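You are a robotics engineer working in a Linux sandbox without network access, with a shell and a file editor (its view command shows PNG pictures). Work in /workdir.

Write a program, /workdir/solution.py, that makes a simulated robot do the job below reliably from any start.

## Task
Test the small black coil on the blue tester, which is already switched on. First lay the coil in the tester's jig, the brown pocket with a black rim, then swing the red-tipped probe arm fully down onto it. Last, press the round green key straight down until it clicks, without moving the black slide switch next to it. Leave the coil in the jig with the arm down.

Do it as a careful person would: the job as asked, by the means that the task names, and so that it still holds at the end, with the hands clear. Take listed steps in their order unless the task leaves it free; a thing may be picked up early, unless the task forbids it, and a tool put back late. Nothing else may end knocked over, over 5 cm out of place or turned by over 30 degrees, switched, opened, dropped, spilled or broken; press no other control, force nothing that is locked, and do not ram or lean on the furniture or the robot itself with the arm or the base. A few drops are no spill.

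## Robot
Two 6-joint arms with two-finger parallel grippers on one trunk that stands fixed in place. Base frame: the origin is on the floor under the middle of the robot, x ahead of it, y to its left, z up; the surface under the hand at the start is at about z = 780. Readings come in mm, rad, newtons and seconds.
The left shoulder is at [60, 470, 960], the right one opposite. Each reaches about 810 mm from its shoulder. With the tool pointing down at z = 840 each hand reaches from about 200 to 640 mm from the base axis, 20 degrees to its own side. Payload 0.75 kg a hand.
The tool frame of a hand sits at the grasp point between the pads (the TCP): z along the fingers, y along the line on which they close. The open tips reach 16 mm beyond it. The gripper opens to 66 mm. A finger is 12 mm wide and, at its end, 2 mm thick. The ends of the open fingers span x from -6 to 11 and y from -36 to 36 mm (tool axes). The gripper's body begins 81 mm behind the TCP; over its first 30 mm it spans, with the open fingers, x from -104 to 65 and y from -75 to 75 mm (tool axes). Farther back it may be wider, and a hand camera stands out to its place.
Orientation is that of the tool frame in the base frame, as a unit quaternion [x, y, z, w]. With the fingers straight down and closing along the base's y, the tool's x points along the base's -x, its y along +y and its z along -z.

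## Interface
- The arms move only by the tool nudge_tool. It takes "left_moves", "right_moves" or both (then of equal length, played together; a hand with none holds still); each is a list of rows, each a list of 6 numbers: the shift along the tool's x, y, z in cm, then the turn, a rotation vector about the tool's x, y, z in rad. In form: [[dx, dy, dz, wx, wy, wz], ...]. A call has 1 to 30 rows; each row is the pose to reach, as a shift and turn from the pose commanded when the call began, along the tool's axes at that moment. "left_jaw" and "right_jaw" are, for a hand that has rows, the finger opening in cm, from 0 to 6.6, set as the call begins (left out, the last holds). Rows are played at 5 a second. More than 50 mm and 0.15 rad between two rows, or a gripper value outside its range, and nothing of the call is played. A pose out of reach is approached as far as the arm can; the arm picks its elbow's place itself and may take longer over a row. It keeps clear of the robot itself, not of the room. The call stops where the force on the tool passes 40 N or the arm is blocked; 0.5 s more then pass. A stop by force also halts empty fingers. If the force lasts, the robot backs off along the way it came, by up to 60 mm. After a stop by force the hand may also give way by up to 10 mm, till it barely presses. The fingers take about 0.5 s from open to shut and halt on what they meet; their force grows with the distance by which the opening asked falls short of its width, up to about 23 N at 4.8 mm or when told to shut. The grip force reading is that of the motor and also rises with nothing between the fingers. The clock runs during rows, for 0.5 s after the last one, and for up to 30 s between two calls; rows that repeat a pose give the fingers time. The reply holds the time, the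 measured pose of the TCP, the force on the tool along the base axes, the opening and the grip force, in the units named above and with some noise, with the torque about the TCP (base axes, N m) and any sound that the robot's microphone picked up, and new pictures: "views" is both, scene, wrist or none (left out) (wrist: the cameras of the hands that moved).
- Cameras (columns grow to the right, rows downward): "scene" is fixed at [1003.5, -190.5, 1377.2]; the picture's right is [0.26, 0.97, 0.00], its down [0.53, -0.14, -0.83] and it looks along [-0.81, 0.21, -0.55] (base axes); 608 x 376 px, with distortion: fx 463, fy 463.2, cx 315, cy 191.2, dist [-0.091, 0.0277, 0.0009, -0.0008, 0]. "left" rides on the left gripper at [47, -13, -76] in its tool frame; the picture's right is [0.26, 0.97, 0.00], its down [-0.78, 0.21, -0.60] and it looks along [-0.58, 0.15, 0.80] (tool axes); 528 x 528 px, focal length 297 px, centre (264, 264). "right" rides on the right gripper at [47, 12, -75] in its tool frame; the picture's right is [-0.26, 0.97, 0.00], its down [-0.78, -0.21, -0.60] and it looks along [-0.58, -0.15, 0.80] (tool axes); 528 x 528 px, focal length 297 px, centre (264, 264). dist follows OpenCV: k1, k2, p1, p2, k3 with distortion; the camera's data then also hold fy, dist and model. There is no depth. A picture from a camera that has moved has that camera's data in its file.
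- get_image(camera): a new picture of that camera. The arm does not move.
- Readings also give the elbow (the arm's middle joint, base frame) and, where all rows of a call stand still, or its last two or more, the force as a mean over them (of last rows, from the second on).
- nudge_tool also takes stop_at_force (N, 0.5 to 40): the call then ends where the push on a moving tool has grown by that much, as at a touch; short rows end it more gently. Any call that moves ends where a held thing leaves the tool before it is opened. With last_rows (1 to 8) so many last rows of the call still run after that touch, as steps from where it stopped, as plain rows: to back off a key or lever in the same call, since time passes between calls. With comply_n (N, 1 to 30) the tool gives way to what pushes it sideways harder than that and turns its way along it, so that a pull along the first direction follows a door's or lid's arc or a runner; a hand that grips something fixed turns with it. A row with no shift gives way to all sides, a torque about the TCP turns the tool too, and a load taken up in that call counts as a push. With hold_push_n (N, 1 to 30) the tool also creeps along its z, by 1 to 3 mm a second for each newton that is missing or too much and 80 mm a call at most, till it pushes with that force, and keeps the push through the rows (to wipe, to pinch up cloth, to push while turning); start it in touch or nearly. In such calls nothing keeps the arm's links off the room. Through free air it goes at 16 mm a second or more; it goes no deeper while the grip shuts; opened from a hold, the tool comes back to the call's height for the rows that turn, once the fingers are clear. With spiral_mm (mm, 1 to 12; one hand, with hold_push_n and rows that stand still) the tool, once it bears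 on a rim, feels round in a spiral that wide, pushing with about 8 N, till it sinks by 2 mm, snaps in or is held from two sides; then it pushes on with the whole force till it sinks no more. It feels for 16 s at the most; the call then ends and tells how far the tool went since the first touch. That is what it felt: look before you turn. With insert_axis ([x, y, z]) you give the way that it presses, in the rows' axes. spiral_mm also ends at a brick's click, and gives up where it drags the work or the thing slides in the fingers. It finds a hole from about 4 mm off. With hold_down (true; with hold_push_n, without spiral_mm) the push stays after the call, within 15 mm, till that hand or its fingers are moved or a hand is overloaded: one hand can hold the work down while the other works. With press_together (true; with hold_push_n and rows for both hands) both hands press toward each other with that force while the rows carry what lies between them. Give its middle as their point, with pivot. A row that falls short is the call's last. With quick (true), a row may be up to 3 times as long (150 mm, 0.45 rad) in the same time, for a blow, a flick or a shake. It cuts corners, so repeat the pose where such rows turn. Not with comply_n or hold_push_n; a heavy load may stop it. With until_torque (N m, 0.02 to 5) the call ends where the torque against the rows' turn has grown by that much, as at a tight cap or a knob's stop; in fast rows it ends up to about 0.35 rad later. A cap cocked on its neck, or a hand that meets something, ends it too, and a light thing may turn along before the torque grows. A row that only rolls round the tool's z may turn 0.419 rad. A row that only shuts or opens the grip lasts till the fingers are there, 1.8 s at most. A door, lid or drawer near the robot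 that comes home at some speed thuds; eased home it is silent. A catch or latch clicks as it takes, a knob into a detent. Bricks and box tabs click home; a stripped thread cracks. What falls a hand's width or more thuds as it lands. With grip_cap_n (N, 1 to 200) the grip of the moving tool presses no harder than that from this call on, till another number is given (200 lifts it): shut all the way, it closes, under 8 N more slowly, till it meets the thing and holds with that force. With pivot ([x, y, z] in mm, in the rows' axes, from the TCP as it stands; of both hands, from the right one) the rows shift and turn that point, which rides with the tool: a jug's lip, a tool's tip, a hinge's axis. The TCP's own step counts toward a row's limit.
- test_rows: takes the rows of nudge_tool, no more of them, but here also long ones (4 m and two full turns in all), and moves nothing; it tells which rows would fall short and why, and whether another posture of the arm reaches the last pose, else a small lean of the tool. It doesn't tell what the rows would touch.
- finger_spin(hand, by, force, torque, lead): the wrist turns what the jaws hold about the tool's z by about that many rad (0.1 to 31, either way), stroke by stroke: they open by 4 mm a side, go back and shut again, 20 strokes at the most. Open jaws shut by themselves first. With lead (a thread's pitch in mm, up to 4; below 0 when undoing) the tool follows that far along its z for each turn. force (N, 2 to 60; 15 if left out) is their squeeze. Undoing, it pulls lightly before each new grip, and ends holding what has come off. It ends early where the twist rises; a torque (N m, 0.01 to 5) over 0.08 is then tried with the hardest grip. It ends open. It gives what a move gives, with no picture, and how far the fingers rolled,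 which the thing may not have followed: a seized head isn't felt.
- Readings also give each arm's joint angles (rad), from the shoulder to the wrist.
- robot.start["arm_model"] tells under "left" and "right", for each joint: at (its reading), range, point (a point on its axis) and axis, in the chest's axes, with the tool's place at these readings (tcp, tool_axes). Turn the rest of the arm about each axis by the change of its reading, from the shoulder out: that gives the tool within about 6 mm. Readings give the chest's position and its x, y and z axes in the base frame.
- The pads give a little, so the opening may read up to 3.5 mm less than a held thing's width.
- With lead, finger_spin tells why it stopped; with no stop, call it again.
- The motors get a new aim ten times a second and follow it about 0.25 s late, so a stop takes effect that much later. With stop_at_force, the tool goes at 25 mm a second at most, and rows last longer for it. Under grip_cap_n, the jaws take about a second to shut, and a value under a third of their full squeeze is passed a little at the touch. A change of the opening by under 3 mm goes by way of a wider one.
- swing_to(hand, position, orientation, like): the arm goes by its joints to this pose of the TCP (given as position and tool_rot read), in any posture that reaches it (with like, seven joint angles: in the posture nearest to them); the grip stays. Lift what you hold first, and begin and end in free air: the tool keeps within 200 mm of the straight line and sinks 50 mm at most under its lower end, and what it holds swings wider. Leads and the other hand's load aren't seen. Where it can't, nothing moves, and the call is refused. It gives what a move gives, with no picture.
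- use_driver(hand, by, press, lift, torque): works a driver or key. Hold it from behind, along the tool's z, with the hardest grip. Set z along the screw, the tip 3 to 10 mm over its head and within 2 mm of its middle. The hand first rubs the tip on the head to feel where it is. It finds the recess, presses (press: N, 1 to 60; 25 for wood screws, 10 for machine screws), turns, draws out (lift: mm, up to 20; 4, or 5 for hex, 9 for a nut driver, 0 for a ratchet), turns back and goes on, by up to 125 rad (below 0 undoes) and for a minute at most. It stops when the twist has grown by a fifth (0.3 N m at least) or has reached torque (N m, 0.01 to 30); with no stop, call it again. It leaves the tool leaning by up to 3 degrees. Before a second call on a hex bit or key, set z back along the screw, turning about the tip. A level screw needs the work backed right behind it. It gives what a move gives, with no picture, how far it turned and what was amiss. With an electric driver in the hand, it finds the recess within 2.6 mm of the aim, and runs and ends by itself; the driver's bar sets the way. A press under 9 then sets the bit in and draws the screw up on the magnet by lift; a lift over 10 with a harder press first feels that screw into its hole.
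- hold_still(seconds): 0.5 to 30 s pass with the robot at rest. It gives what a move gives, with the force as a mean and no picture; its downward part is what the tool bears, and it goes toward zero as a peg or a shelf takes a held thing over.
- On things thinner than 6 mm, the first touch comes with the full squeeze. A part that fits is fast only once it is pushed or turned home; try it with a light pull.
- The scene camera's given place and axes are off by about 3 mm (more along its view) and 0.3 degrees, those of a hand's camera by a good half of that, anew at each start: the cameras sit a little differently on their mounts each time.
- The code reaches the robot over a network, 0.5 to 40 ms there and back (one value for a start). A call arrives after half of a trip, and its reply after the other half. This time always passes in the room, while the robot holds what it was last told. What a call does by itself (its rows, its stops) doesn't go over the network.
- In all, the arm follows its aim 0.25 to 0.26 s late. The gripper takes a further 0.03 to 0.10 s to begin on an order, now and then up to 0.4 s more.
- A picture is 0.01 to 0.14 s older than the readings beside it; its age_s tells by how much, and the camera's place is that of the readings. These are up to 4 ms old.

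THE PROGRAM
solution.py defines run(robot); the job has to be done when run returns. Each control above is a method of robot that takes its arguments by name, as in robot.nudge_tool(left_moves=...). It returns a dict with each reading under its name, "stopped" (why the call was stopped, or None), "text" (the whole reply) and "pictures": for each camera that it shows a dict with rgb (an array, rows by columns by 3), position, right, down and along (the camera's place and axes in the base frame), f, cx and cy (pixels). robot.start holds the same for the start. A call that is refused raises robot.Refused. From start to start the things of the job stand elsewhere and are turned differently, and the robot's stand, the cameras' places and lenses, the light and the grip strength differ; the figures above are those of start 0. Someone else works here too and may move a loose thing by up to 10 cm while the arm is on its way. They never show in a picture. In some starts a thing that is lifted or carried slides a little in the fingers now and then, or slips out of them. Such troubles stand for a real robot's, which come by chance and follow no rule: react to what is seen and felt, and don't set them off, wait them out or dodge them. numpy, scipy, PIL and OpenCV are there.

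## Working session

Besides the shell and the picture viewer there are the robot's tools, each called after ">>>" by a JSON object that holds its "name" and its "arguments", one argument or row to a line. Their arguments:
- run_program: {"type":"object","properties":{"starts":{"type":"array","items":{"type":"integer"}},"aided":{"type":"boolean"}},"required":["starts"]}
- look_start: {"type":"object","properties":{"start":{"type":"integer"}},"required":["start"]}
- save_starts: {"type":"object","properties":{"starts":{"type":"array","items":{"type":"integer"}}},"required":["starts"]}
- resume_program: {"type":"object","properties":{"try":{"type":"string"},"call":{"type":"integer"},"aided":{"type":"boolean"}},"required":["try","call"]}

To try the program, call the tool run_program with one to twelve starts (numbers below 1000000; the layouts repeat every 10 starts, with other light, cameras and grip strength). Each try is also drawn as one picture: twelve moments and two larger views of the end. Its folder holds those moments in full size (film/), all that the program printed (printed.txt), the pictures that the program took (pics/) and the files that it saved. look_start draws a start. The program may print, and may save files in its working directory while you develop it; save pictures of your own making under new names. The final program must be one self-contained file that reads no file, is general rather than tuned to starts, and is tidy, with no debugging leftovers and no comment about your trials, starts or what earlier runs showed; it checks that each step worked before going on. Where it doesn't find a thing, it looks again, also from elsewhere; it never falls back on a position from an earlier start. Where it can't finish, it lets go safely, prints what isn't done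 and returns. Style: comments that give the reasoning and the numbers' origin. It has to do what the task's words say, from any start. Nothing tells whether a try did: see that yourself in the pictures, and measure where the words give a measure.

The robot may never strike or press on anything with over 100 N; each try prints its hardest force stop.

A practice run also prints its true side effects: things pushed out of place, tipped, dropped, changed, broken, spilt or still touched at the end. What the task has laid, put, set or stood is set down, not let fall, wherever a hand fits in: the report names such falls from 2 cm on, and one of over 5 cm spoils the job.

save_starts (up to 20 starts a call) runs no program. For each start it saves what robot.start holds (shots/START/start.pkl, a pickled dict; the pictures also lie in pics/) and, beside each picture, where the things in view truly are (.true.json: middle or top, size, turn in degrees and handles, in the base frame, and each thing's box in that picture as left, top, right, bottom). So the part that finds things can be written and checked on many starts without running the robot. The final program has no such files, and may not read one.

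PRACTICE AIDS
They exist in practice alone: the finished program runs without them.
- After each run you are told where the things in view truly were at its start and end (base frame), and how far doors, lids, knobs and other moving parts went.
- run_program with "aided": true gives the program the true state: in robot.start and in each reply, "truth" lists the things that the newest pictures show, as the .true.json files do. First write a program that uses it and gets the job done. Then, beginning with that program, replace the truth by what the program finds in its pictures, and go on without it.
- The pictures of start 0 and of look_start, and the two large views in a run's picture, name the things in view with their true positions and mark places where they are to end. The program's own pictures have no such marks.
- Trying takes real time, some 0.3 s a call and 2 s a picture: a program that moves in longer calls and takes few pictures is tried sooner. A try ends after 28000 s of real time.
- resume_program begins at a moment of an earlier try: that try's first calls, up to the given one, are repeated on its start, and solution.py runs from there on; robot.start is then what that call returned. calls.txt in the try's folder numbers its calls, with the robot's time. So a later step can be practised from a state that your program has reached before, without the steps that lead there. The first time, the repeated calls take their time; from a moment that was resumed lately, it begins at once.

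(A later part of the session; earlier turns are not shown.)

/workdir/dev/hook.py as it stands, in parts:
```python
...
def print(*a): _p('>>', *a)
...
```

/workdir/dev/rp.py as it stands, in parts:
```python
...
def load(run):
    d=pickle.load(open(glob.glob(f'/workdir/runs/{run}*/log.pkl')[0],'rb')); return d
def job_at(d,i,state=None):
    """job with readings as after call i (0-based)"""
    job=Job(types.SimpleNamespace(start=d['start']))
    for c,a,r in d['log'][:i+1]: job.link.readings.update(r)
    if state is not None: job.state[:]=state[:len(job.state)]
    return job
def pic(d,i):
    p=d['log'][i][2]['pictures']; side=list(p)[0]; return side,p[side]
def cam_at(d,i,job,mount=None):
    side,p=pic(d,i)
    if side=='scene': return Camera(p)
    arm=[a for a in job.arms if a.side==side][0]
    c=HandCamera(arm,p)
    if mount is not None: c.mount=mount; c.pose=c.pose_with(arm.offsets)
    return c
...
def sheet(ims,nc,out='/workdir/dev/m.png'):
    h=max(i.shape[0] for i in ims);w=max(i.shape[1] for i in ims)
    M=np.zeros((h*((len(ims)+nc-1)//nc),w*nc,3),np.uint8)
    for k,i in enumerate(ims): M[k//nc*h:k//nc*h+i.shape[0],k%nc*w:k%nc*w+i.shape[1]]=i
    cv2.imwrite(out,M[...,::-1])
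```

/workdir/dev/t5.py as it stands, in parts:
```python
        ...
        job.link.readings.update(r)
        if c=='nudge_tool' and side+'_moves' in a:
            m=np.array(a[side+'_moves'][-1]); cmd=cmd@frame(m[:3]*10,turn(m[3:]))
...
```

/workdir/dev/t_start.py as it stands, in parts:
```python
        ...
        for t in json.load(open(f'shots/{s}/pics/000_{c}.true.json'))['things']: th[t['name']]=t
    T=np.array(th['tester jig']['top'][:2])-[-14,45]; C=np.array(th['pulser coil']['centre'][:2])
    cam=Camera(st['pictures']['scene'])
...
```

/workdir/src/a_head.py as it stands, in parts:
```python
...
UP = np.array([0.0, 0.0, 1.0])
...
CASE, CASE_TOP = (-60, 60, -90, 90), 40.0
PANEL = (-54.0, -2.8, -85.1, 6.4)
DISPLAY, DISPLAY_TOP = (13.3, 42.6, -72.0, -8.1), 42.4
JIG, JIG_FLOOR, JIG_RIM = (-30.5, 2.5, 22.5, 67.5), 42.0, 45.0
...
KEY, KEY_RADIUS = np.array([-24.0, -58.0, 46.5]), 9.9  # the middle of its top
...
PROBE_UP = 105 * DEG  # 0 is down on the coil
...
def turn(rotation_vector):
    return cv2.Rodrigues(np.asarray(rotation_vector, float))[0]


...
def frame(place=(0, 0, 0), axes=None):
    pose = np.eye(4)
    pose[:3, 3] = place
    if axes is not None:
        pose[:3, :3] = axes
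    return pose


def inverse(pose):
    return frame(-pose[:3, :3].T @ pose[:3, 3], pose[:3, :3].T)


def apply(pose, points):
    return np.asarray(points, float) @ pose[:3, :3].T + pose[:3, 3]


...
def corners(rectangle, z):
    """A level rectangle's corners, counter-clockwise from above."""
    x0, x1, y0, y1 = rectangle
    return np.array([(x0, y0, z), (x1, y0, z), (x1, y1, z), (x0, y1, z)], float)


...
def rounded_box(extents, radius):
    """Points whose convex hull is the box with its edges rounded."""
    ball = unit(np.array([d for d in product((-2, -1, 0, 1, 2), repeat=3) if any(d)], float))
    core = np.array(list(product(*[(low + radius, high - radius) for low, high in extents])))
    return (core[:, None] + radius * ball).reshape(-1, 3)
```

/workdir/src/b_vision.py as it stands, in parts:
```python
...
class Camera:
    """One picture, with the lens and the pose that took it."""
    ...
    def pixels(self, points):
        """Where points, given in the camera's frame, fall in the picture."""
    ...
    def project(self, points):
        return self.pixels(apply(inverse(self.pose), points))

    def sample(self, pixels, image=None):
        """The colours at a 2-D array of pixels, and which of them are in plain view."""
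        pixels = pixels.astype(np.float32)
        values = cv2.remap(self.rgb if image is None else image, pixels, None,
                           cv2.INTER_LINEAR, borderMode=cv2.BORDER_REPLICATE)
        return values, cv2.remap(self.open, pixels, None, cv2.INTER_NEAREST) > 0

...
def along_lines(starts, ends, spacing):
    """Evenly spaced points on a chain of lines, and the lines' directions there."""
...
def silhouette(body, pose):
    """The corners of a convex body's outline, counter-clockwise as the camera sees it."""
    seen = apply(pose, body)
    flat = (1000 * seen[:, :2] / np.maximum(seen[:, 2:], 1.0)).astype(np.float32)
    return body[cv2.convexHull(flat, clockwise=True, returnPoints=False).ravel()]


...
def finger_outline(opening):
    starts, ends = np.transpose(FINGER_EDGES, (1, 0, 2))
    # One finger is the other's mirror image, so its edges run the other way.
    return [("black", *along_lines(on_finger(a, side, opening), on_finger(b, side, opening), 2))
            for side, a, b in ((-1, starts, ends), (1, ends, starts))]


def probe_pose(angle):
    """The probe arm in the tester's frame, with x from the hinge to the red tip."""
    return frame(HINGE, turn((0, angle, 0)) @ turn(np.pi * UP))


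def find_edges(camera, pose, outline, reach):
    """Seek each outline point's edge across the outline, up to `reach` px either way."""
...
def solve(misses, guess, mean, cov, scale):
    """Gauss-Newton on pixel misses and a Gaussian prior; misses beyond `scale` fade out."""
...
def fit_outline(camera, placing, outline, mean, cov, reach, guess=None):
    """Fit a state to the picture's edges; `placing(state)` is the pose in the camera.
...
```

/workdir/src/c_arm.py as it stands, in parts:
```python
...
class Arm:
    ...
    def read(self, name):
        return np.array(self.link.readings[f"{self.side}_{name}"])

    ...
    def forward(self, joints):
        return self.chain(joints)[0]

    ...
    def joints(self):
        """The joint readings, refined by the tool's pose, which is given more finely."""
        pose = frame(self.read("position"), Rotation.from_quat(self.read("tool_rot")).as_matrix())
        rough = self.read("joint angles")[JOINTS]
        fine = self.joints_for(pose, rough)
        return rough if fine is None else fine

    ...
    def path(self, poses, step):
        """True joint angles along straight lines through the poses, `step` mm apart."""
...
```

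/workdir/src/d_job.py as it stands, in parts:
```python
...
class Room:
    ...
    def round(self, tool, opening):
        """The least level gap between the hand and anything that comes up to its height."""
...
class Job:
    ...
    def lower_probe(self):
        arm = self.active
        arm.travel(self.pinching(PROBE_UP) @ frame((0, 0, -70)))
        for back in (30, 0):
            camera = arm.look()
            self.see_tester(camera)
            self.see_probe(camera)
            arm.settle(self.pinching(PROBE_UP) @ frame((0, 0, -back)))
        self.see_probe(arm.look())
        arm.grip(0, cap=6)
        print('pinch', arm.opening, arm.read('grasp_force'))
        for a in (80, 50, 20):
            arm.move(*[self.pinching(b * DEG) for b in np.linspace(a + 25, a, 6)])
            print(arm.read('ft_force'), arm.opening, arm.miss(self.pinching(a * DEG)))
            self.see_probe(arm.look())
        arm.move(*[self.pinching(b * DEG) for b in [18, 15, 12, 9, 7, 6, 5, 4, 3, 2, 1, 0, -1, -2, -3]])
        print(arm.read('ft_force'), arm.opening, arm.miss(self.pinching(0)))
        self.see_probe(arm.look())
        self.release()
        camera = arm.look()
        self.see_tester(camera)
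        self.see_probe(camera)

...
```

```bash
cd /workdir && cat > dev/ba_tester2.py <<'E'
exec(open('dev/rp.py').read())
import os
V=[]
for run in sorted(glob.glob('runs/00[67]_*')):
  d=load(os.path.basename(run)); pr={i:n for i,t,n in d['notes'] if t=='probe'}; down=False
  for i,t,n in d['notes']:
    if t=='probe' and n['state'][0]<.3: down=True
    if t=='tester' and n['share']['panel']>0.8:
        job=job_at(d,i,n['state'][:15]); cam=cam_at(d,i,job,n['mount'])
        V.append([cam,inverse(cam.pose)@job.tester,0 if down else PROBE_UP,np.zeros(6),pic(d,i)[1]['rgb']])
print(len(V))
names='p0 p1 p2 p3 d0 d1 d2 d3 dz j0 j1 j2 j3 jr kx ky kz kr r0 r1 rw rz0 rz1 rr'.split()
p0=np.array([*PANEL,*DISPLAY,DISPLAY_TOP,*JIG,JIG_RIM,*KEY,KEY_RADIUS,80,102,8.5,-5,5,2.])
sig=np.array([.5]*4+[.5]*5+[.05]*4+[1,.05,.05,3,1,3,3,2,2,2,1])
a48=np.arange(48)*np.pi/24
def polys(p,pose,ang):
    eye=inverse(pose)[:3,3]
    fl=corners(p[9:13],JIG_FLOOR); en=np.roll(fl,-1,0); facing=np.cross(en-fl,eye-fl)[:,2]>0; lift=np.where(facing,0,p[13]-JIG_FLOOR)[:,None]*UP
    key=p[14:17]+p[17]*np.column_stack([np.cos(a48),np.sin(a48),0*a48])
    red=silhouette(apply(probe_pose(ang),rounded_box(((p[18],p[19]),(-p[20],p[20]),(p[21],p[22])),p[23])),pose)
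    def ch(P): return P,np.roll(P,-1,0)
    return dict(panel=ch(corners(p[:4],CASE_TOP)),display=ch(corners(p[4:8],p[8])),jig=(fl+lift,en+lift),key=ch(key),red=ch(red))
def sd(A,B,e):
    d=B-A; L=np.maximum(np.linalg.norm(d,axis=1),1e-6); u=d/L[:,None]; t=np.clip(((e[:,None]-A)*u).sum(2),0,L); r=e[:,None]-A-t[...,None]*u
    n=np.linalg.norm(r,axis=2); k=n.argmin(1); i=np.arange(len(e)); return n[i,k]*np.sign(r[i,k,0]*-u[k,1]+r[i,k,1]*u[k,0])
p=p0.copy(); N=len(p)
for it in range(5):
    H=np.diag(1/sig**2); g=H@(p-p0); back=[]; tot={}
    for c in V:
        cam,rel0,ang,x,_=c; pose=rel0@frame(x[:3],turn(x[3:])); E={}; eye=inverse(pose)[:3,3]
        for k,(A,B) in polys(p,pose,ang).items():
            pts,dr=along_lines(A,B,2.5)
            if k=='key': m=(pts-p[14:17])@(eye-p[14:17])<p[17]**2; pts,dr=pts[m],dr[m]
            E[k]=find_edges(cam,pose,[(k,pts,dr)],5 if k in('key','red') and it<3 else 2)[1]
        def res(v,split=False):
            pose=rel0@frame(v[N:N+3],turn(v[N+3:])); R={k:sd(cam.pixels(apply(pose,A)),cam.pixels(apply(pose,B)),E[k]) for k,(A,B) in polys(v[:N],pose,ang).items()}
            return R if split else np.concatenate(list(R.values()))
        v=np.concatenate([p,x]); r=res(v); h=np.array([.05]*N+[.05,.05,.05,.001,.001,.001]); I=np.eye(N+6)
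        for k,rr in res(v,True).items(): tot.setdefault(k,[]).extend(np.abs(rr))
        J=np.column_stack([(res(v+I[k]*h[k])-r)/h[k] for k in range(N+6)])
        w=1/(1+(r/.7)**2)/.7**2; A=J.T*w@J; a=J.T*w@r; pr=1/np.array([3,3,3,.015,.015,.015])**2
        K=np.linalg.inv(A[N:,N:]+np.diag(pr)); ax=a[N:]+pr*x
        H+=A[:N,:N]-A[:N,N:]@K@A[N:,:N]; g+=a[:N]-A[:N,N:]@K@ax; back.append((K,ax,A[N:,:N]))
    dp=-np.linalg.solve(H,g); p+=dp
    for c,(K,ax,Axp) in zip(V,back): c[3]=c[3]-K@(ax+Axp@dp)
    print(it,{k:round(float(np.median(v)),2) for k,v in tot.items()})
print(dict(zip(names,p.round(1).tolist()))); print(np.array([c[3] for c in V]).mean(0),np.array([c[3] for c in V]).std(0))
E
time python3 dev/ba_tester2.py
```

```text
65
0 {'panel': 0.17, 'display': 0.22, 'jig': 0.46, 'key': 1.11, 'red': 1.3}
1 {'panel': 0.1, 'display': 0.12, 'jig': 0.27, 'key': 0.31, 'red': 0.34}
2 {'panel': 0.09, 'display': 0.11, 'jig': 0.23, 'key': 0.26, 'red': 0.22}
3 {'panel': 0.09, 'display': 0.1, 'jig': 0.22, 'key': 0.24, 'red': 0.21}
4 {'panel': 0.09, 'display': 0.1, 'jig': 0.22, 'key': 0.22, 'red': 0.19}
{'p0': -53.4, 'p1': -2.9, 'p2': -83.7, 'p3': 7.0, 'd0': 13.0, 'd1': 41.4, 'd2': -69.8, 'd3': -7.1, 'dz': 42.8, 'j0': -30.7, 'j1': 2.6, 'j2': 22.4, 'j3': 67.6, 'jr': 45.2, 'kx': -24.1, 'ky': -58.2, 'kz': 45.8, 'kr': 8.8, 'r0': 80.6, 'r1': 100.2, 'rw': 8.8, 'rz0': -4.7, 'rz1': 5.1, 'rr': 2.9}
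[-0.04 -0.47  2.49 -0.   -0.01  0.  ] [0.66 1.14 0.76 0.01 0.01 0.  ]
real	0m10.345s
user	0m10.229s
sys	0m0.214s
```

```bash
cd /workdir && grep -A6 'gap\|jig grip Grip' runs/007_start2/log.txt | cut -c1-170 | sed 's/array//g' | head -12; echo; sed -n '9,40p' runs/007_start1/log.txt | cut -c1-170| sed 's/array//g'; echo; grep -B1 -A8 'ferry right (4.7' runs/007_start4/log.txt | cut -c1-150| sed 's/array//g'
cat > dev/t7.py <<'E'
exec(open('dev/rp.py').read())
import os
for run in sorted(glob.glob('runs/00[67]_*')):
  d=load(os.path.basename(run)); seen={}
  for i,(c,a,r) in enumerate(d['log']):
    if c=='get_image' and a['camera']!='scene' and len(seen.setdefault(a['camera'],[]))<40:
        job=job_at(d,i); arm=[x for x in job.arms if x.side==a['camera']][0]
        if arm.opening<30: continue
        camera=Camera(r['pictures'][a['camera']]); mount=inverse(arm.forward(arm.joints()))@camera.pose
        fit=fit_outline(camera,lambda e:inverse(frame(e)@mount),lambda _:finger_outline(arm.opening),np.zeros(3),np.eye(3)*4,16)
        seen[a['camera']].append((*fit.state,fit.share['black']))
  for s,v in seen.items():
    v=np.array(v); g=v[:,3]>.7; print(run[5:],s,'first',v[0],'median',np.median(v[g,:3],0) if g.any() else None,'sd',v[g,:3].std(0) if g.any() else None,g.sum(),len(v))
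E
python3 dev/t7.py
```

```text
>> jig grip Grip(arm=<<run_path>.Arm object at 0x7f46bd34e3c0>, turn=4.71238898038469, lean=0.3490658503988659) 99.0
  [97] t=139.0 right to [ 300. -376.  985.] miss [-3.8  0.1  3.2] F [12.1  4.7  2. ] w 45.8
  [100] t=148.6 left to [233. -75. 858.] miss [ 0.9  3.3 -5.9] F [-4.5 25.5  0. ] w 46.1
  [101] coil 17 {'black': 0.35, 'copper': 0.1} (([231.93, -78.42, 779.99]), ([ -0.  ,  -0.01, 104.98])) 
  [101] coil 29 {'black': 0.19, 'brass': 0.32, 'copper': 0.6} (([223.6 , -94.13, 780.  ]), ([ 0.  ,  0.03, -8.8 ])) 
>> the coil is no longer where it was
  [105] t=159.0 left to [300. 376. 985.] miss [-2.7  0.7 -1.6] F [12.6 -5.3  2.1] w 46.1

  [11] tester 142 {'panel': 1.0, 'display': 1.0, 'jig': 1.0}  
  [14] t=22.5 left to [ 278. -116.  858.] miss [2.  0.6 1.4] F [-6.3 19.2  1. ] w 46.0
  [15] coil 77 {'black': 1.0, 'brass': 0.54, 'copper': 0.95} (([ 279.63, -113.78,  780.  ]), ([-0.01, -0.05, 37.68])) 
  [16] t=24.2 left to [ 280. -114.  810.] miss [-0.3 -0.  -0.9] F [ 1.1 -4.1  4.3] w 46.0
  [17] coil 73 {'black': 0.98, 'brass': 0.54, 'copper': 0.75} (([ 278.67, -113.13,  780.01]), ([ 0.03, -0.05, 38.26])) 
  [18] t=25.6 left to [ 279. -113.  788.] miss [ 1.6  0.9 -1.5] F [ 2.  -3.9  5.3] w 46.0
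  [19] t=26.3 left to [ 279. -113.  788.] miss [ 0.7 -1.2  3.6] F [-5.5 20.7  2.8] w 46.0
  [20] t=27.0 left to [ 279. -113.  788.] miss [ 0.5 -0.6  0.9] F [ 2.1 -5.   4.8] w 46.0
  [21] coil 74 {'black': 0.87, 'brass': 0.65, 'copper': 0.85} (([ 278.73, -111.33,  780.01]), ([-0.05,  0.02, 37.97])) 
  [23] t=30.1 left to [ 280. -113.  802.] miss [-0.9 -1.9  1.3] F [-0.7  0.3 -8.5] w 22.4
  [24] held 45 {'black': 0.97, 'brass': 0.89, 'copper': 0.8} (([ 0.49, -0.81, 22.67]), ([-116.87,  116.23,  -18.94])) 
  [25] t=33.4 left to [409.  62. 855.] miss [-2.2  1.9 -4. ] F [ 10.1 -17.   -4.1] w 22.4
  [26] held 37 {'black': 0.88, 'brass': 0.33, 'copper': 0.8} (([-0.05, -0.14, 23.56]), ([-117.64,  117.26,  -20.57])) 
  [26] tester 105 {'panel': 1.0, 'display': 1.0, 'jig': 0.91, 'key': 0.75}  
  [27] t=34.7 left to [409.  64. 840.] miss [-0.6  0.8  0.1] F [ 0.8 -2.1  4.4] w 22.4
  [28] held 34 {'black': 0.83, 'brass': 0.12, 'copper': 0.8} (([-0.73,  0.06, 24.44]), ([-116.12,  117.49,  -21.01])) 
  [28] tester 76 {'panel': 0.96, 'display': 1.0, 'jig': 0.64, 'key': 0.71}  
  [29] t=35.6 left to [410.  64. 841.] miss [ 0.3  0.9 -2.3] F [ 12.1 -16.9  -5. ] w 22.4
  [30] t=36.3 left to [410.  64. 841.] miss [-0.6  1.1 -3.1] F [ 10.4 -15.9  -4.4] w 22.4
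  [31] t=37.0 left to [410.  64. 841.] miss [-0.3  2.1 -3.7] F [ 1.4 -4.3 -6.7] w 22.4
  [32] held 35 {'black': 0.8, 'brass': 0.12, 'copper': 1.2} (([-0.86,  0.19, 24.92]), ([-115.68,  118.06,  -20.84])) 
  [32] tester 73 {'panel': 0.96, 'display': 1.0, 'jig': 0.64, 'key': 0.67}  
  [33] t=38.2 left to [410.  64. 830.] miss [-0.5  2.1 -0.1] F [ 2.3 -0.9  6.8] w 22.4
  [34] held 30 {'black': 0.81, 'brass': 0.25, 'copper': 0.75} (([-0.13, -0.08, 16.62]), ([-111.95,  112.15,  -28.71])) 
  [34] tester 62 {'panel': 1.0, 'display': 1.0, 'jig': 0.65, 'key': 0.5}  
>> seated at [2.44 2.5  5.91]
  [36] t=41.3 left to [408.  66. 873.] miss [-1.  -0.7 -0.6] F [ 0.5  0.2 -7.8] w 35.6
  [37] tester 120 {'panel': 1.0, 'display': 1.0, 'jig': 0.78, 'key': 0.62}  
  [37] jig 27 {'black': 0.53, 'brass': 0.12, 'copper': 0.05} (([411.76,  65.93, 822.04]), ([-1.52,  0.42, 90.17])) 
  [38] t=43.8 left to [436.  64. 980.] miss [-1.5  0.3 -1.8] F [  8.2 -16.8  -0.9] w 35.6
  [39] tester 101 {'panel': 1.0, 'display': 1.0, 'jig': 0.92}  
  [39] probe 33 {'red': 0.73}  [103.93]

>> jig grip Grip(arm=<<run_path>.Arm object at 0x7fb1074463c0>, turn=4.71238898038469, lean=0.3490658503988659) -1.0155010223388672
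>> ferry right (4.71238898038469, 0) 33.0 [310.  30. 780.] 90.49550004515538
  [53] t=75.1 left to [300. 376. 985.] miss [-2.3 -0.  -1.8] F [11.9 -5.4  0.6] w 66.0
  [57] t=87.5 right to [375. -48. 858.] miss [ 1.3 -4.  -1.5] F [2.5 3.9 4.8] w 46.0
  [58] coil 72 {'black': 0.84, 'brass': 0.57, 'copper': 0.95} (([371.01, -49.09, 780.02]), ([-0.04,  0.01, 90.81])) 
  [59] t=89.3 right to [371. -49. 810.] miss [-0.8  0.4 -1.2] F [3.2 3.7 6. ] w 46.0
  [60] t=90.1 right to [371. -49. 810.] miss [-0.9  1.  -1.3] F [13.1 19.  -3.7] w 46.0
  [61] t=90.8 right to [371. -49. 810.] miss [0.5 0.8 2.8] F [-12.8 -16.2   0.5] w 46.0
  [62] coil 81 {'black': 0.87, 'brass': 0.89, 'copper': 0.9} (([372.71, -49.51, 780.01]), ([ 0.01,  0.01, 90.47])) 
  [63] t=92.2 right to [373. -50. 788.] miss [-0.7  0.3 -0.1] F [2.4 3.7 5.3] w 46.0
006_start0 right first [-2.63  1.42 -3.28  0.9 ] median [-1.19 -0.11 -2.9 ] sd [1.01 1.72 0.27] 6 6
006_start0 left first [-1.73  0.64  0.65  0.99] median [-1.94 -0.16  0.42] sd [0.42 0.41 0.34] 12 12
007_start1 right first [ 0.42  1.53 -3.32  0.9 ] median [ 0.47  1.52 -3.36] sd [0.7  1.37 0.12] 4 4
007_start1 left first [ 1.3  -0.91 -3.06  0.99] median [ 1.1  -0.66 -2.94] sd [0.44 0.27 0.25] 10 10
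007_start2 right first [ 1.09 -2.38 -1.16  0.92] median [ 1.03 -2.36 -1.38] sd [0.59 0.21 0.23] 24 24
007_start2 left first [ 0.15 -0.41 -3.31  0.92] median [ 0.02 -0.19 -3.47] sd [0.34 0.2  0.16] 14 14
007_start3 right first [ 2.87  2.15 -1.83  1.  ] median [ 2.    2.43 -1.48] sd [0.43 0.35 0.19] 21 21
007_start3 left first [ 1.63  1.28 -1.72  0.95] median [ 1.47  1.29 -1.72] sd [0.33 0.12 0.14] 7 7
007_start4 right first [-1.85  3.12 -0.66  0.91] median [-2.54  2.85 -0.89] sd [0.85 0.86 0.21] 12 12
007_start4 left first [ 2.08 -2.06 -2.55  1.  ] median [ 1.94 -1.9  -2.47] sd [0.41 0.13 0.42] 12 14
007_start5 right first [ 0.79 -1.93  1.91  0.99] median [ 0.9  -1.79  2.  ] sd [0.46 0.94 0.19] 13 13
007_start5 left first [0.43 0.96 1.32 0.94] median [0.85 0.74 1.46] sd [0.38 0.22 0.24] 13 13
007_start7 right first [ 0.31 -2.72  1.06  0.9 ] median [ 0.23 -3.04  1.3 ] sd [0.45 0.75 0.12] 21 21
007_start7 left first [-1.01  1.4   2.07  0.95] median [-0.92  1.39  2.  ] sd [0.35 0.19 0.16] 20 21
007_start8 right first [ 1.02  1.92 -4.1   0.99] median [ 1.69  1.75 -4.01] sd [0.89 0.68 0.28] 22 22
007_start8 left first [-0.24 -1.53  0.24  0.99] median [-0.04 -1.34  0.13] sd [0.29 0.23 0.14] 25 25
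007_start9 right first [-3.05  1.68 -0.03  0.87] median [-3.03  1.24 -0.03] sd [0.43 0.65 0.28] 11 11
007_start9 left first [-1.74  1.98 -0.37  0.98] median [-1.89  1.64 -0.69] sd [0.3  0.26 0.28] 19 20
```

```bash
cd /workdir && cat > dev/t8.py <<'E'
exec(open('dev/rp.py').read())
d=load('007_start4')
for i,(c,a,r) in enumerate(d['log']):
    t=r.get('truth')
    if t:
        t=t if isinstance(t,list) else sum(t.values(),[])
        v=[(x['now']) for x in t if x['name']=='far-side dust flap' and abs(x['centre'][1]+37)<12 and abs(x['centre'][0]-514)<12]
        if v: print(i+1,v[:1],end='; ')
print(); print(d['log'][0][2].keys())
names={}
for s in range(10):
    st=json.load(open(f'shots/{s}/pics/000_scene.true.json')) if (json:=__import__('json')) else 0
    L=[]
    for f in glob.glob(f'shots/{s}/pics/*.true.json')+glob.glob(f'shots/{s+10}/pics/*.true.json'):
        st=json.load(open(f)); L+=st if isinstance(st,list) else st['things']
    T=[x for x in L if x['name']=='coil tester'][0]['centre']
    for x in L:
        if 'foot_top_z' in x: names.setdefault((x['name'],round(x['centre'][0]-T[0]),round(x['centre'][1]-T[1]),x['foot_top_z'][1]-780,tuple(x['size'])),[]).append(s)
for k,v in sorted(names.items()):
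    if 'folding' not in k[0] and 'coil'!=k[0][-4:]: print(k,len(set(v)))
E
python3 dev/t8.py | cut -c1-900; grep -E 'right to' runs/007_start4/log.txt | cut -c1-75 | head -30
```

```text
1 [-6.1]; 2 [-6.1]; 3 [-6.1]; 4 [-6.1]; 5 [-6.1]; 20 [-6.1]; 21 [-6.1]; 22 [-6.1]; 23 [-6.1]; 24 [-6.1]; 25 [-6.1]; 27 [-6.1]; 28 [-6.1]; 29 [-6.1]; 30 [-6.1]; 31 [-6.1]; 34 [-6.1]; 35 [-6.1]; 36 [-6.1]; 37 [-6.1]; 38 [-6.1]; 39 [-6.1]; 40 [-6.1]; 41 [-6.1]; 42 [-6.1]; 43 [-6.1]; 44 [-6.1]; 45 [-6.1]; 46 [-6.1]; 47 [-6.1]; 48 [-6.1]; 49 [-6.1]; 51 [-6.1]; 52 [-6.1]; 56 [-6.1]; 57 [-6.1]; 58 [-6.1]; 59 [-6.1]; 60 [-6.1]; 61 [-6.1]; 62 [-6.1]; 63 [-6.1]; 64 [-6.1]; 65 [-6.1]; 66 [-6.1]; 67 [-6.1]; 68 [-6.1]; 69 [-6.1]; 70 [-6.1]; 71 [-6.1]; 72 [-6.1]; 73 [-6.1]; 74 [-6.1]; 77 [-6.1]; 78 [-6.1]; 79 [-6.1]; 80 [-6.1]; 81 [-6.1]; 82 [-6.1]; 83 [-6.1]; 84 [-6.1]; 85 [-6.1]; 86 [-6.1]; 87 [-6.1]; 88 [-6.1]; 89 [-6.1]; 90 [-6.1]; 91 [-6.1]; 92 [-6.1]; 93 [-6.1]; 94 [-6.1]; 95 [-6.1]; 96 [-6.1]; 97 [-6.1]; 98 [-6.1]; 99 [-6.1]; 100 [-6.1]; 101 [-6.1]; 102 [-6.1]; 103 [-6.1]; 104 [-6.1]; 105 [-6.1
dict_keys(['stopped', 'text', 'taken', 'truth', 'pictures'])
('coil tester', 0, 0, 76.0, (180.0, 120.0, 76.0)) 10
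('lid', -121, 520, 216.0, (32.0, 32.0, 13.0)) 2
('open carton', 89, -85, 45.0, (45.0, 45.0, 45.0)) 8
('open carton', 94, -180, 45.0, (45.0, 45.0, 45.0)) 9
('rubber stamp', 99, 250, 78.0, (62.0, 32.0, 78.0)) 5
  [3] t=4.8 right to [323. -37. 985.] miss [0.3 1.2 1.3] F [-11.1 -19.1  -6
  [6] t=7.5 right to [ 428. -210.  985.] miss [ 1.7  1.6 -0.2] F [16.9 11.1
  [9] t=13.4 right to [ 420. -211.  858.] miss [0.8 0.3 2.4] F [3.4 2.6 6.2
  [11] t=15.2 right to [ 424. -211.  810.] miss [0.1 1.1 1. ] F [2.2 1.6 4.
  [12] t=16.0 right to [ 424. -211.  810.] miss [-0.3 -0.3 -1.6] F [-14.1  
  [13] t=16.7 right to [ 424. -211.  810.] miss [ 0.3  0.  -0.3] F [-3.  -2
  [15] t=17.9 right to [ 425. -211.  788.] miss [-0.5 -0.3 -0.6] F [2.9 3.7
  [18] t=21.1 right to [ 425. -211.  801.] miss [5.4 2.3 6.6] F [-1.9 -1.2 
  [20] t=23.8 right to [370. -50. 797.] miss [-1.7 -5.9 -6.4] F [ -7.7 -12.
  [22] t=25.0 right to [369. -49. 782.] miss [2.  0.8 3. ] F [-10.6 -14.8  
  [24] t=29.8 right to [371. -49. 831.] miss [ 0.3  0.6 -8.3] F [-2.3 -1.8 
  [26] t=33.5 right to [ 300. -376.  985.] miss [-0.8  0.1  3. ] F [10.9  4
  [34] t=48.4 right to [377. -52. 858.] miss [ 1.  -0.7  0.7] F [2.9 3.8 5.
  [36] t=50.2 right to [374. -54. 810.] miss [0.8 0.3 0.7] F [-0.3 -1.1  3.
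  [38] t=51.6 right to [374. -54. 788.] miss [-1.1  0.4 -0.9] F [2.4 4.3 4.
  [40] t=52.6 right to [374. -53. 788.] miss [0.7 0.4 0.9] F [-12.5 -17.5  
  [42] t=55.5 right to [374. -52. 804.] miss [-1.4 -1.5 -4.2] F [-1.3 -2.9 
  [44] t=56.6 right to [370. -49. 800.] miss [-1.  -3.4 -5.1] F [3.7 4.1 2.
  [46] t=57.8 right to [370. -49. 786.] miss [1.8 1.9 2.8] F [-5.7 -8.7  4.
  [48] t=61.5 right to [371. -48. 834.] miss [ -1.3  -1.2 -11.7] F [-1.7 -2
  [50] t=65.3 right to [ 300. -376.  985.] miss [-3.3  1.5  3.1] F [10.7  4
  [57] t=87.5 right to [375. -48. 858.] miss [ 1.3 -4.  -1.5] F [2.5 3.9 4.
  [59] t=89.3 right to [371. -49. 810.] miss [-0.8  0.4 -1.2] F [3.2 3.7 6.
  [60] t=90.1 right to [371. -49. 810.] miss [-0.9  1.  -1.3] F [13.1 19.  
  [61] t=90.8 right to [371. -49. 810.] miss [0.5 0.8 2.8] F [-12.8 -16.2  
  [63] t=92.2 right to [373. -50. 788.] miss [-0.7  0.3 -0.1] F [2.4 3.7 5.
  [66] t=95.4 right to [372. -50. 802.] miss [0.6 1.7 0.7] F [-1.8 -2.  -9.
  [68] t=97.3 right to [310.  31. 802.] miss [ 0.3 -1.9 -1.5] F [-11.5 -22.
  [70] t=98.3 right to [310.  32. 796.] miss [-0.3  2.3  0.6] F [-11.3 -21.
  [72] t=102.5 right to [304.  23. 842.] miss [ -1.   -1.5 -10.2] F [12.4 2
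```

```bash
cd /workdir && python3 dev/t8.py | head -1 | tr ';' '\n' | grep -B1 -m1 -v -- '-6.1'; grep -E '^\s+\[1(0[5-9]|[1-3][0-9])\] t=' runs/007_start4/log.txt | cut -c1-110; grep -E '^\s+\[(6[6-9]|7[0-9])\]' runs/007_start4/log.txt | cut -c1-170
```

```text
 137 [-6.1]
 
  [105] t=147.5 left to [444. 163. 980.] miss [-1.5  0.4 -2.4] F [ 10.2 -14.   -2.4] w 36.3
  [107] t=149.3 left to [475. 163. 955.] miss [ 1.2 -0.9  0.4] F [-10.7  10.7   0. ] w 36.3
  [108] t=150.0 left to [475. 163. 955.] miss [ 0.4  1.4 -1.9] F [ 12.  -12.4  -4.5] w 36.3
  [109] t=150.8 left to [475. 163. 955.] miss [ 0.4 -1.2 -0.6] F [-1.2 -0.3 -7.3] w 36.3
  [111] t=152.2 left to [498. 163. 935.] miss [-2.7 -0.7  0.3] F [-10.8  10.7   3. ] w 36.3
  [112] t=152.9 left to [498. 163. 935.] miss [ 0.4 -0.4  1.7] F [-9.9  8.7  0.5] w 36.3
  [113] t=153.7 left to [498. 163. 935.] miss [ 1.   1.1 -0.3] F [-8.5 11.7  0.5] w 36.3
  [116] t=158.8 left to [459. 163. 937.] miss [2.2 0.3 1.4] F [  6.2  -3.6 -11.3] w 17.8
  [118] t=160.7 left to [415. 163. 916.] miss [-0.8  0.3 -2.6] F [-4.   5.2 -1. ] w 17.8
  [120] t=162.8 left to [387. 163. 877.] miss [ 1.3  0.3 -2.3] F [-8.3 10.8 -1.1] w 18.0
  [122] t=166.6 left to [381. 163. 841.] miss [2.1 1.  3.2] F [-11.6  11.5   4.8] w 18.0
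  [125] t=170.9 left to [384. 164. 889.] miss [ 0.3 -0.7 -8.6] F [-1.   0.7 -8.9] w 35.9
  [127] t=173.7 left to [408.  60. 876.] miss [ 1.   1.1 -0.1] F [ 3.2 -3.1  6.2] w 35.9
  [130] t=177.5 left to [407.  61. 836.] miss [-1.4  1.1  1.6] F [ 3.4 -3.8  5.2] w 0.0
  [131] t=178.4 left to [407.  61. 836.] miss [-0.1 -1.7  0.2] F [-14.2  17.4  -0.9] w 0.0
  [132] t=179.1 left to [407.  61. 836.] miss [ 0.2 -0.3 -1.8] F [ 14.9 -18.8  -3.1] w 0.0
  [134] t=180.0 left to [407.  61. 830.] miss [-0.1  0.9  0.3] F [ 3.2 -3.4  6.7] w 0.0
  [135] t=181.5 left to [407.  61. 822.] miss [0.1 0.5 5.5] F [ 1.7 -3.4 15.1] w 0.0
  [137] t=183.1 left to [407.  61. 852.] miss [ 4.  -4.1 13.3] F [-0.5  1.4 -8.7] w 0.0
  [66] t=95.4 right to [372. -50. 802.] miss [0.6 1.7 0.7] F [-1.8 -2.  -9.1] w 22.4
  [67] held 42 {'black': 0.93, 'brass': 0.64, 'copper': 0.6} (array([ 3.84,  1.21, 25.6 ]), array([ 127.23, -125.48,   -3.75])) 
  [68] t=97.3 right to [310.  31. 802.] miss [ 0.3 -1.9 -1.5] F [-11.5 -22.9   0.1] w 22.4
  [69] held 47 {'black': 0.88, 'brass': 0.47, 'copper': 0.9} (array([ 4.34,  1.47, 34.38]), array([ 126.27, -124.11,   -5.12])) 
  [70] t=98.3 right to [310.  32. 796.] miss [-0.3  2.3  0.6] F [-11.3 -21.4   1.5] w 22.4
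  [72] t=102.5 right to [304.  23. 842.] miss [ -1.   -1.5 -10.2] F [12.4 23.6 -3.6] w 36.5
  [76] t=112.5 right to [ 300. -376.  985.] miss [ 0.9 -1.4  0.9] F [10.9  5.   2.6] w 36.5
  [77] t=115.1 left to [310.  30. 985.] miss [ 2.5 -1.9 -3.2] F [-10.9  21.3  -7.1] w 66.0
  [78] coil 86 {'black': 1.0, 'brass': 0.79, 'copper': 1.0} (array([306.7 ,  35.01, 780.  ]), array([-0.04, -0.06, 91.52])) 
```

```bash
cd /workdir && cat > dev/slides.py <<'E'
exec(open('dev/rp.py').read())
import os
for run in sorted(glob.glob(f'runs/{sys.argv[1]}*')):
  d=load(os.path.basename(run)); job=job_at(d,-1); out=[]; first={}
  for i,(c,a,r) in enumerate(d['log']):
    job.link.readings.update(r)
    T=[x for x in r.get('truth',[]) if x['name']=='pulser coil']
    for arm in job.arms:
        if 18.5<arm.opening<27 and arm.read('grasp_force')>8 and T and c=='nudge_tool':
            P=arm.forward(arm.joints()); rel=np.array(T[0]['centre'])-P[:3,3]; rel=P[:3,:3].T@rel
            f=first.setdefault(arm.side,rel)
            out.append(f"{i+1}{arm.side[0]}:{(rel-f).round().astype(int).tolist()} z{T[0]['centre'][2]-790:.0f} t{T[0]['tilt']}")
        elif c=='nudge_tool' and arm.side in first: first.pop(arm.side); out.append('|')
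  print(run[5:],' '.join(out).replace(', ',','))
E
python3 dev/slides.py '00[567]'
```

```text
005_start0 31r:[0,0,0] z0 t0 32r:[0,0,-1] z19 t1 34r:[0,2,1] z8 t2 36r:[0,2,0] z1 t2 |
006_start0 17r:[0,0,0] z0 t0 18r:[0,0,0] z17 t0 20r:[3,-1,0] z8 t1 22r:[4,-1,0] z0 t1 | 45l:[0,0,0] z1 t0 46l:[1,0,0] z24 t0 48l:[3,-2,2] z66 t0 50l:[2,-2,2] z54 t2 51l:[2,-1,3] z52 t2 52l:[2,-2,2] z57 t2 54l:[2,-2,2] z51 t0 55l:[2,-2,2] z54 t1 57l:[2,-1,3] z42 t1 |
007_start1 22l:[0,0,0] z0 t0 23l:[-1,0,0] z16 t0 25l:[5,2,-1] z66 t1 27l:[5,2,-1] z54 t1 29l:[5,2,-1] z51 t1 30l:[5,2,-1] z51 t1 31l:[5,2,-1] z50 t1 33l:[5,2,-1] z42 t1 |
007_start2 18r:[0,0,0] z2 t0 19r:[0,0,0] z25 t2 21r:[-3,0,4] z0 t0 23r:[-3,-1,4] z0 t1 | 42r:[0,0,0] z1 t0 43r:[0,1,0] z22 t1 45r:[0,0,0] z10 t0 47r:[0,0,1] z0 t0 |
007_start3 16r:[0,0,0] z0 t0 17r:[0,-1,1] z17 t0 19r:[4,1,4] z3 t0 21r:[4,1,3] z1 t1 | 41r:[0,0,0] z0 t1 42r:[0,0,-1] z17 t1 44r:[-1,0,-1] z5 t1 46r:[0,0,0] z0 t0 | 62r:[0,0,0] z0 t0 63r:[-1,0,1] z20 t1 65r:[0,-1,0] z8 t1 67r:[-1,0,0] z1 t1 | 83r:[0,0,0] z0 t0 84r:[0,0,0] z14 t0 86r:[0,-1,-1] z6 t1 88r:[1,0,0] z0 t0 | 104r:[0,0,0] z0 t0 105r:[-1,-1,2] z16 t1 107r:[-1,0,1] z7 t0 109r:[0,0,1] z0 t0 | 129r:[0,0,0] z0 t0 130r:[0,0,0] z10 t1 132r:[0,-1,0] z4 t1 134r:[-1,0,0] z0 t1 |
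007_start4 17r:[0,0,0] z0 t0 18r:[1,0,0] z22 t1 20r:[-3,-1,-1] z6 t2 22r:[-3,-1,0] z0 t0 | 41r:[0,0,0] z0 t0 42r:[0,0,0] z11 t1 44r:[-1,1,0] z7 t0 46r:[0,0,0] z0 t0 | 65r:[0,0,0] z0 t0 66r:[-1,0,0] z16 t0 68r:[-1,-1,9] z4 t2 70r:[-1,-1,8] z1 t2 | 88l:[0,0,0] z0 t0 89l:[0,0,-1] z18 t1 91l:[-9,4,2] z63 t16 92l:[-7,8,1] z66 t2 94l:[-7,7,2] z51 t5 96l:[-7,8,1] z55 t5 97l:[-7,8,1] z54 t5 98l:[-7,8,1] z55 t5 100l:[-7,7,1] z43 t4 |
007_start5 18r:[0,0,0] z0 t0 19r:[0,-1,0] z15 t0 21r:[0,1,3] z2 t1 23r:[1,1,4] z0 t1 | 56r:[0,0,0] z0 t0 57r:[0,0,0] z25 t1 59r:[0,0,-1] z8 t6 61r:[1,0,-1] z1 t4 | 83l:[0,0,0] z1 t0 84l:[0,0,0] z25 t1 86l:[0,1,1] z65 t2 88l:[0,0,2] z53 t1 89l:[0,0,1] z52 t1 90l:[-1,1,1] z55 t1 93l:[-1,0,1] z42 t1 |
007_start7 19r:[0,0,0] z1 t0 20r:[0,-1,0] z23 t1 22r:[0,0,0] z8 t1 24r:[0,0,0] z0 t0 | 45r:[0,0,0] z0 t0 46r:[1,0,0] z13 t1 48r:[0,0,0] z9 t1 50r:[0,0,-1] z1 t2 | 71l:[0,0,0] z2 t0 | 74l:[0,0,0] z65 t1 |
007_start8 36r:[0,0,0] z1 t0 37r:[1,-1,0] z24 t2 39r:[2,-2,0] z7 t2 41r:[2,-2,-1] z1 t3 | 56l:[0,0,0] z0 t0 57l:[1,0,0] z19 t1 59l:[1,1,-1] z64 t23 60l:[1,2,-2] z68 t1 |
007_start9 17r:[0,0,0] z0 t1 18r:[0,0,0] z16 t1 20r:[0,1,-1] z11 t0 22r:[1,0,0] z0 t1 | 87l:[0,0,0] z0 t0 88l:[0,0,0] z16 t0 90l:[0,-2,-2] z66 t1 92l:[0,-2,-1] z54 t2 95l:[-1,-1,-2] z42 t1 |
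```

```bash
cd /workdir && cat > dev/t9.py <<'E'
exec(open('dev/rp.py').read())
cams=[Camera(pickle.load(open(f'shots/{s}/start.pkl','rb'))['pictures']['scene']) for s in range(20)]
raw=[pickle.load(open(f'shots/{s}/start.pkl','rb'))['pictures']['scene']['rgb'] for s in range(20)]
ys=np.linspace(-350,350,71); best=[]
X=np.arange(100,220,2.);Z=np.arange(760,900,2.); S=np.zeros((len(X),len(Z)))
for c in cams:
    L=np.log(c.rgb.mean(-1)+.02); L=cv2.GaussianBlur(L,(0,0),.6); G=np.hypot(*np.gradient(L)).astype(np.float32)
    P=np.stack(np.broadcast_arrays(X[:,None,None],ys[None,None,:],Z[None,:,None]),-1).reshape(-1,len(ys),3)
    g,v=c.sample(c.project(P),G); S+=(np.minimum(g,.12)*v).mean(1).reshape(S.shape)
pk=(S==maximum_filter(S,7))
for i,j in sorted(zip(*np.nonzero(pk)),key=lambda t:-S[t])[:6]: print(X[i],Z[j],S[i,j].round(2))
ims=[]
for s in (0,2,5,13):
    im=raw[s].copy()
    for k,(i,j) in enumerate(sorted(zip(*np.nonzero(pk)),key=lambda t:-S[t])[:2]):
        for p in cams[s].project(np.array([(X[i],y,Z[j]) for y in ys[::3]])): cv2.circle(im,tuple(map(int,np.round(p))),1,[(255,0,0),(0,255,0)][k],-1)
    ims.append(im)
sheet(ims,2)
E
python3 dev/t9.py
```

```text
218.0 786.0 1.85
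170.0 760.0 1.78
176.0 828.0 1.69
182.0 838.0 1.63
218.0 864.0 1.0
100.0 778.0 0.92
```

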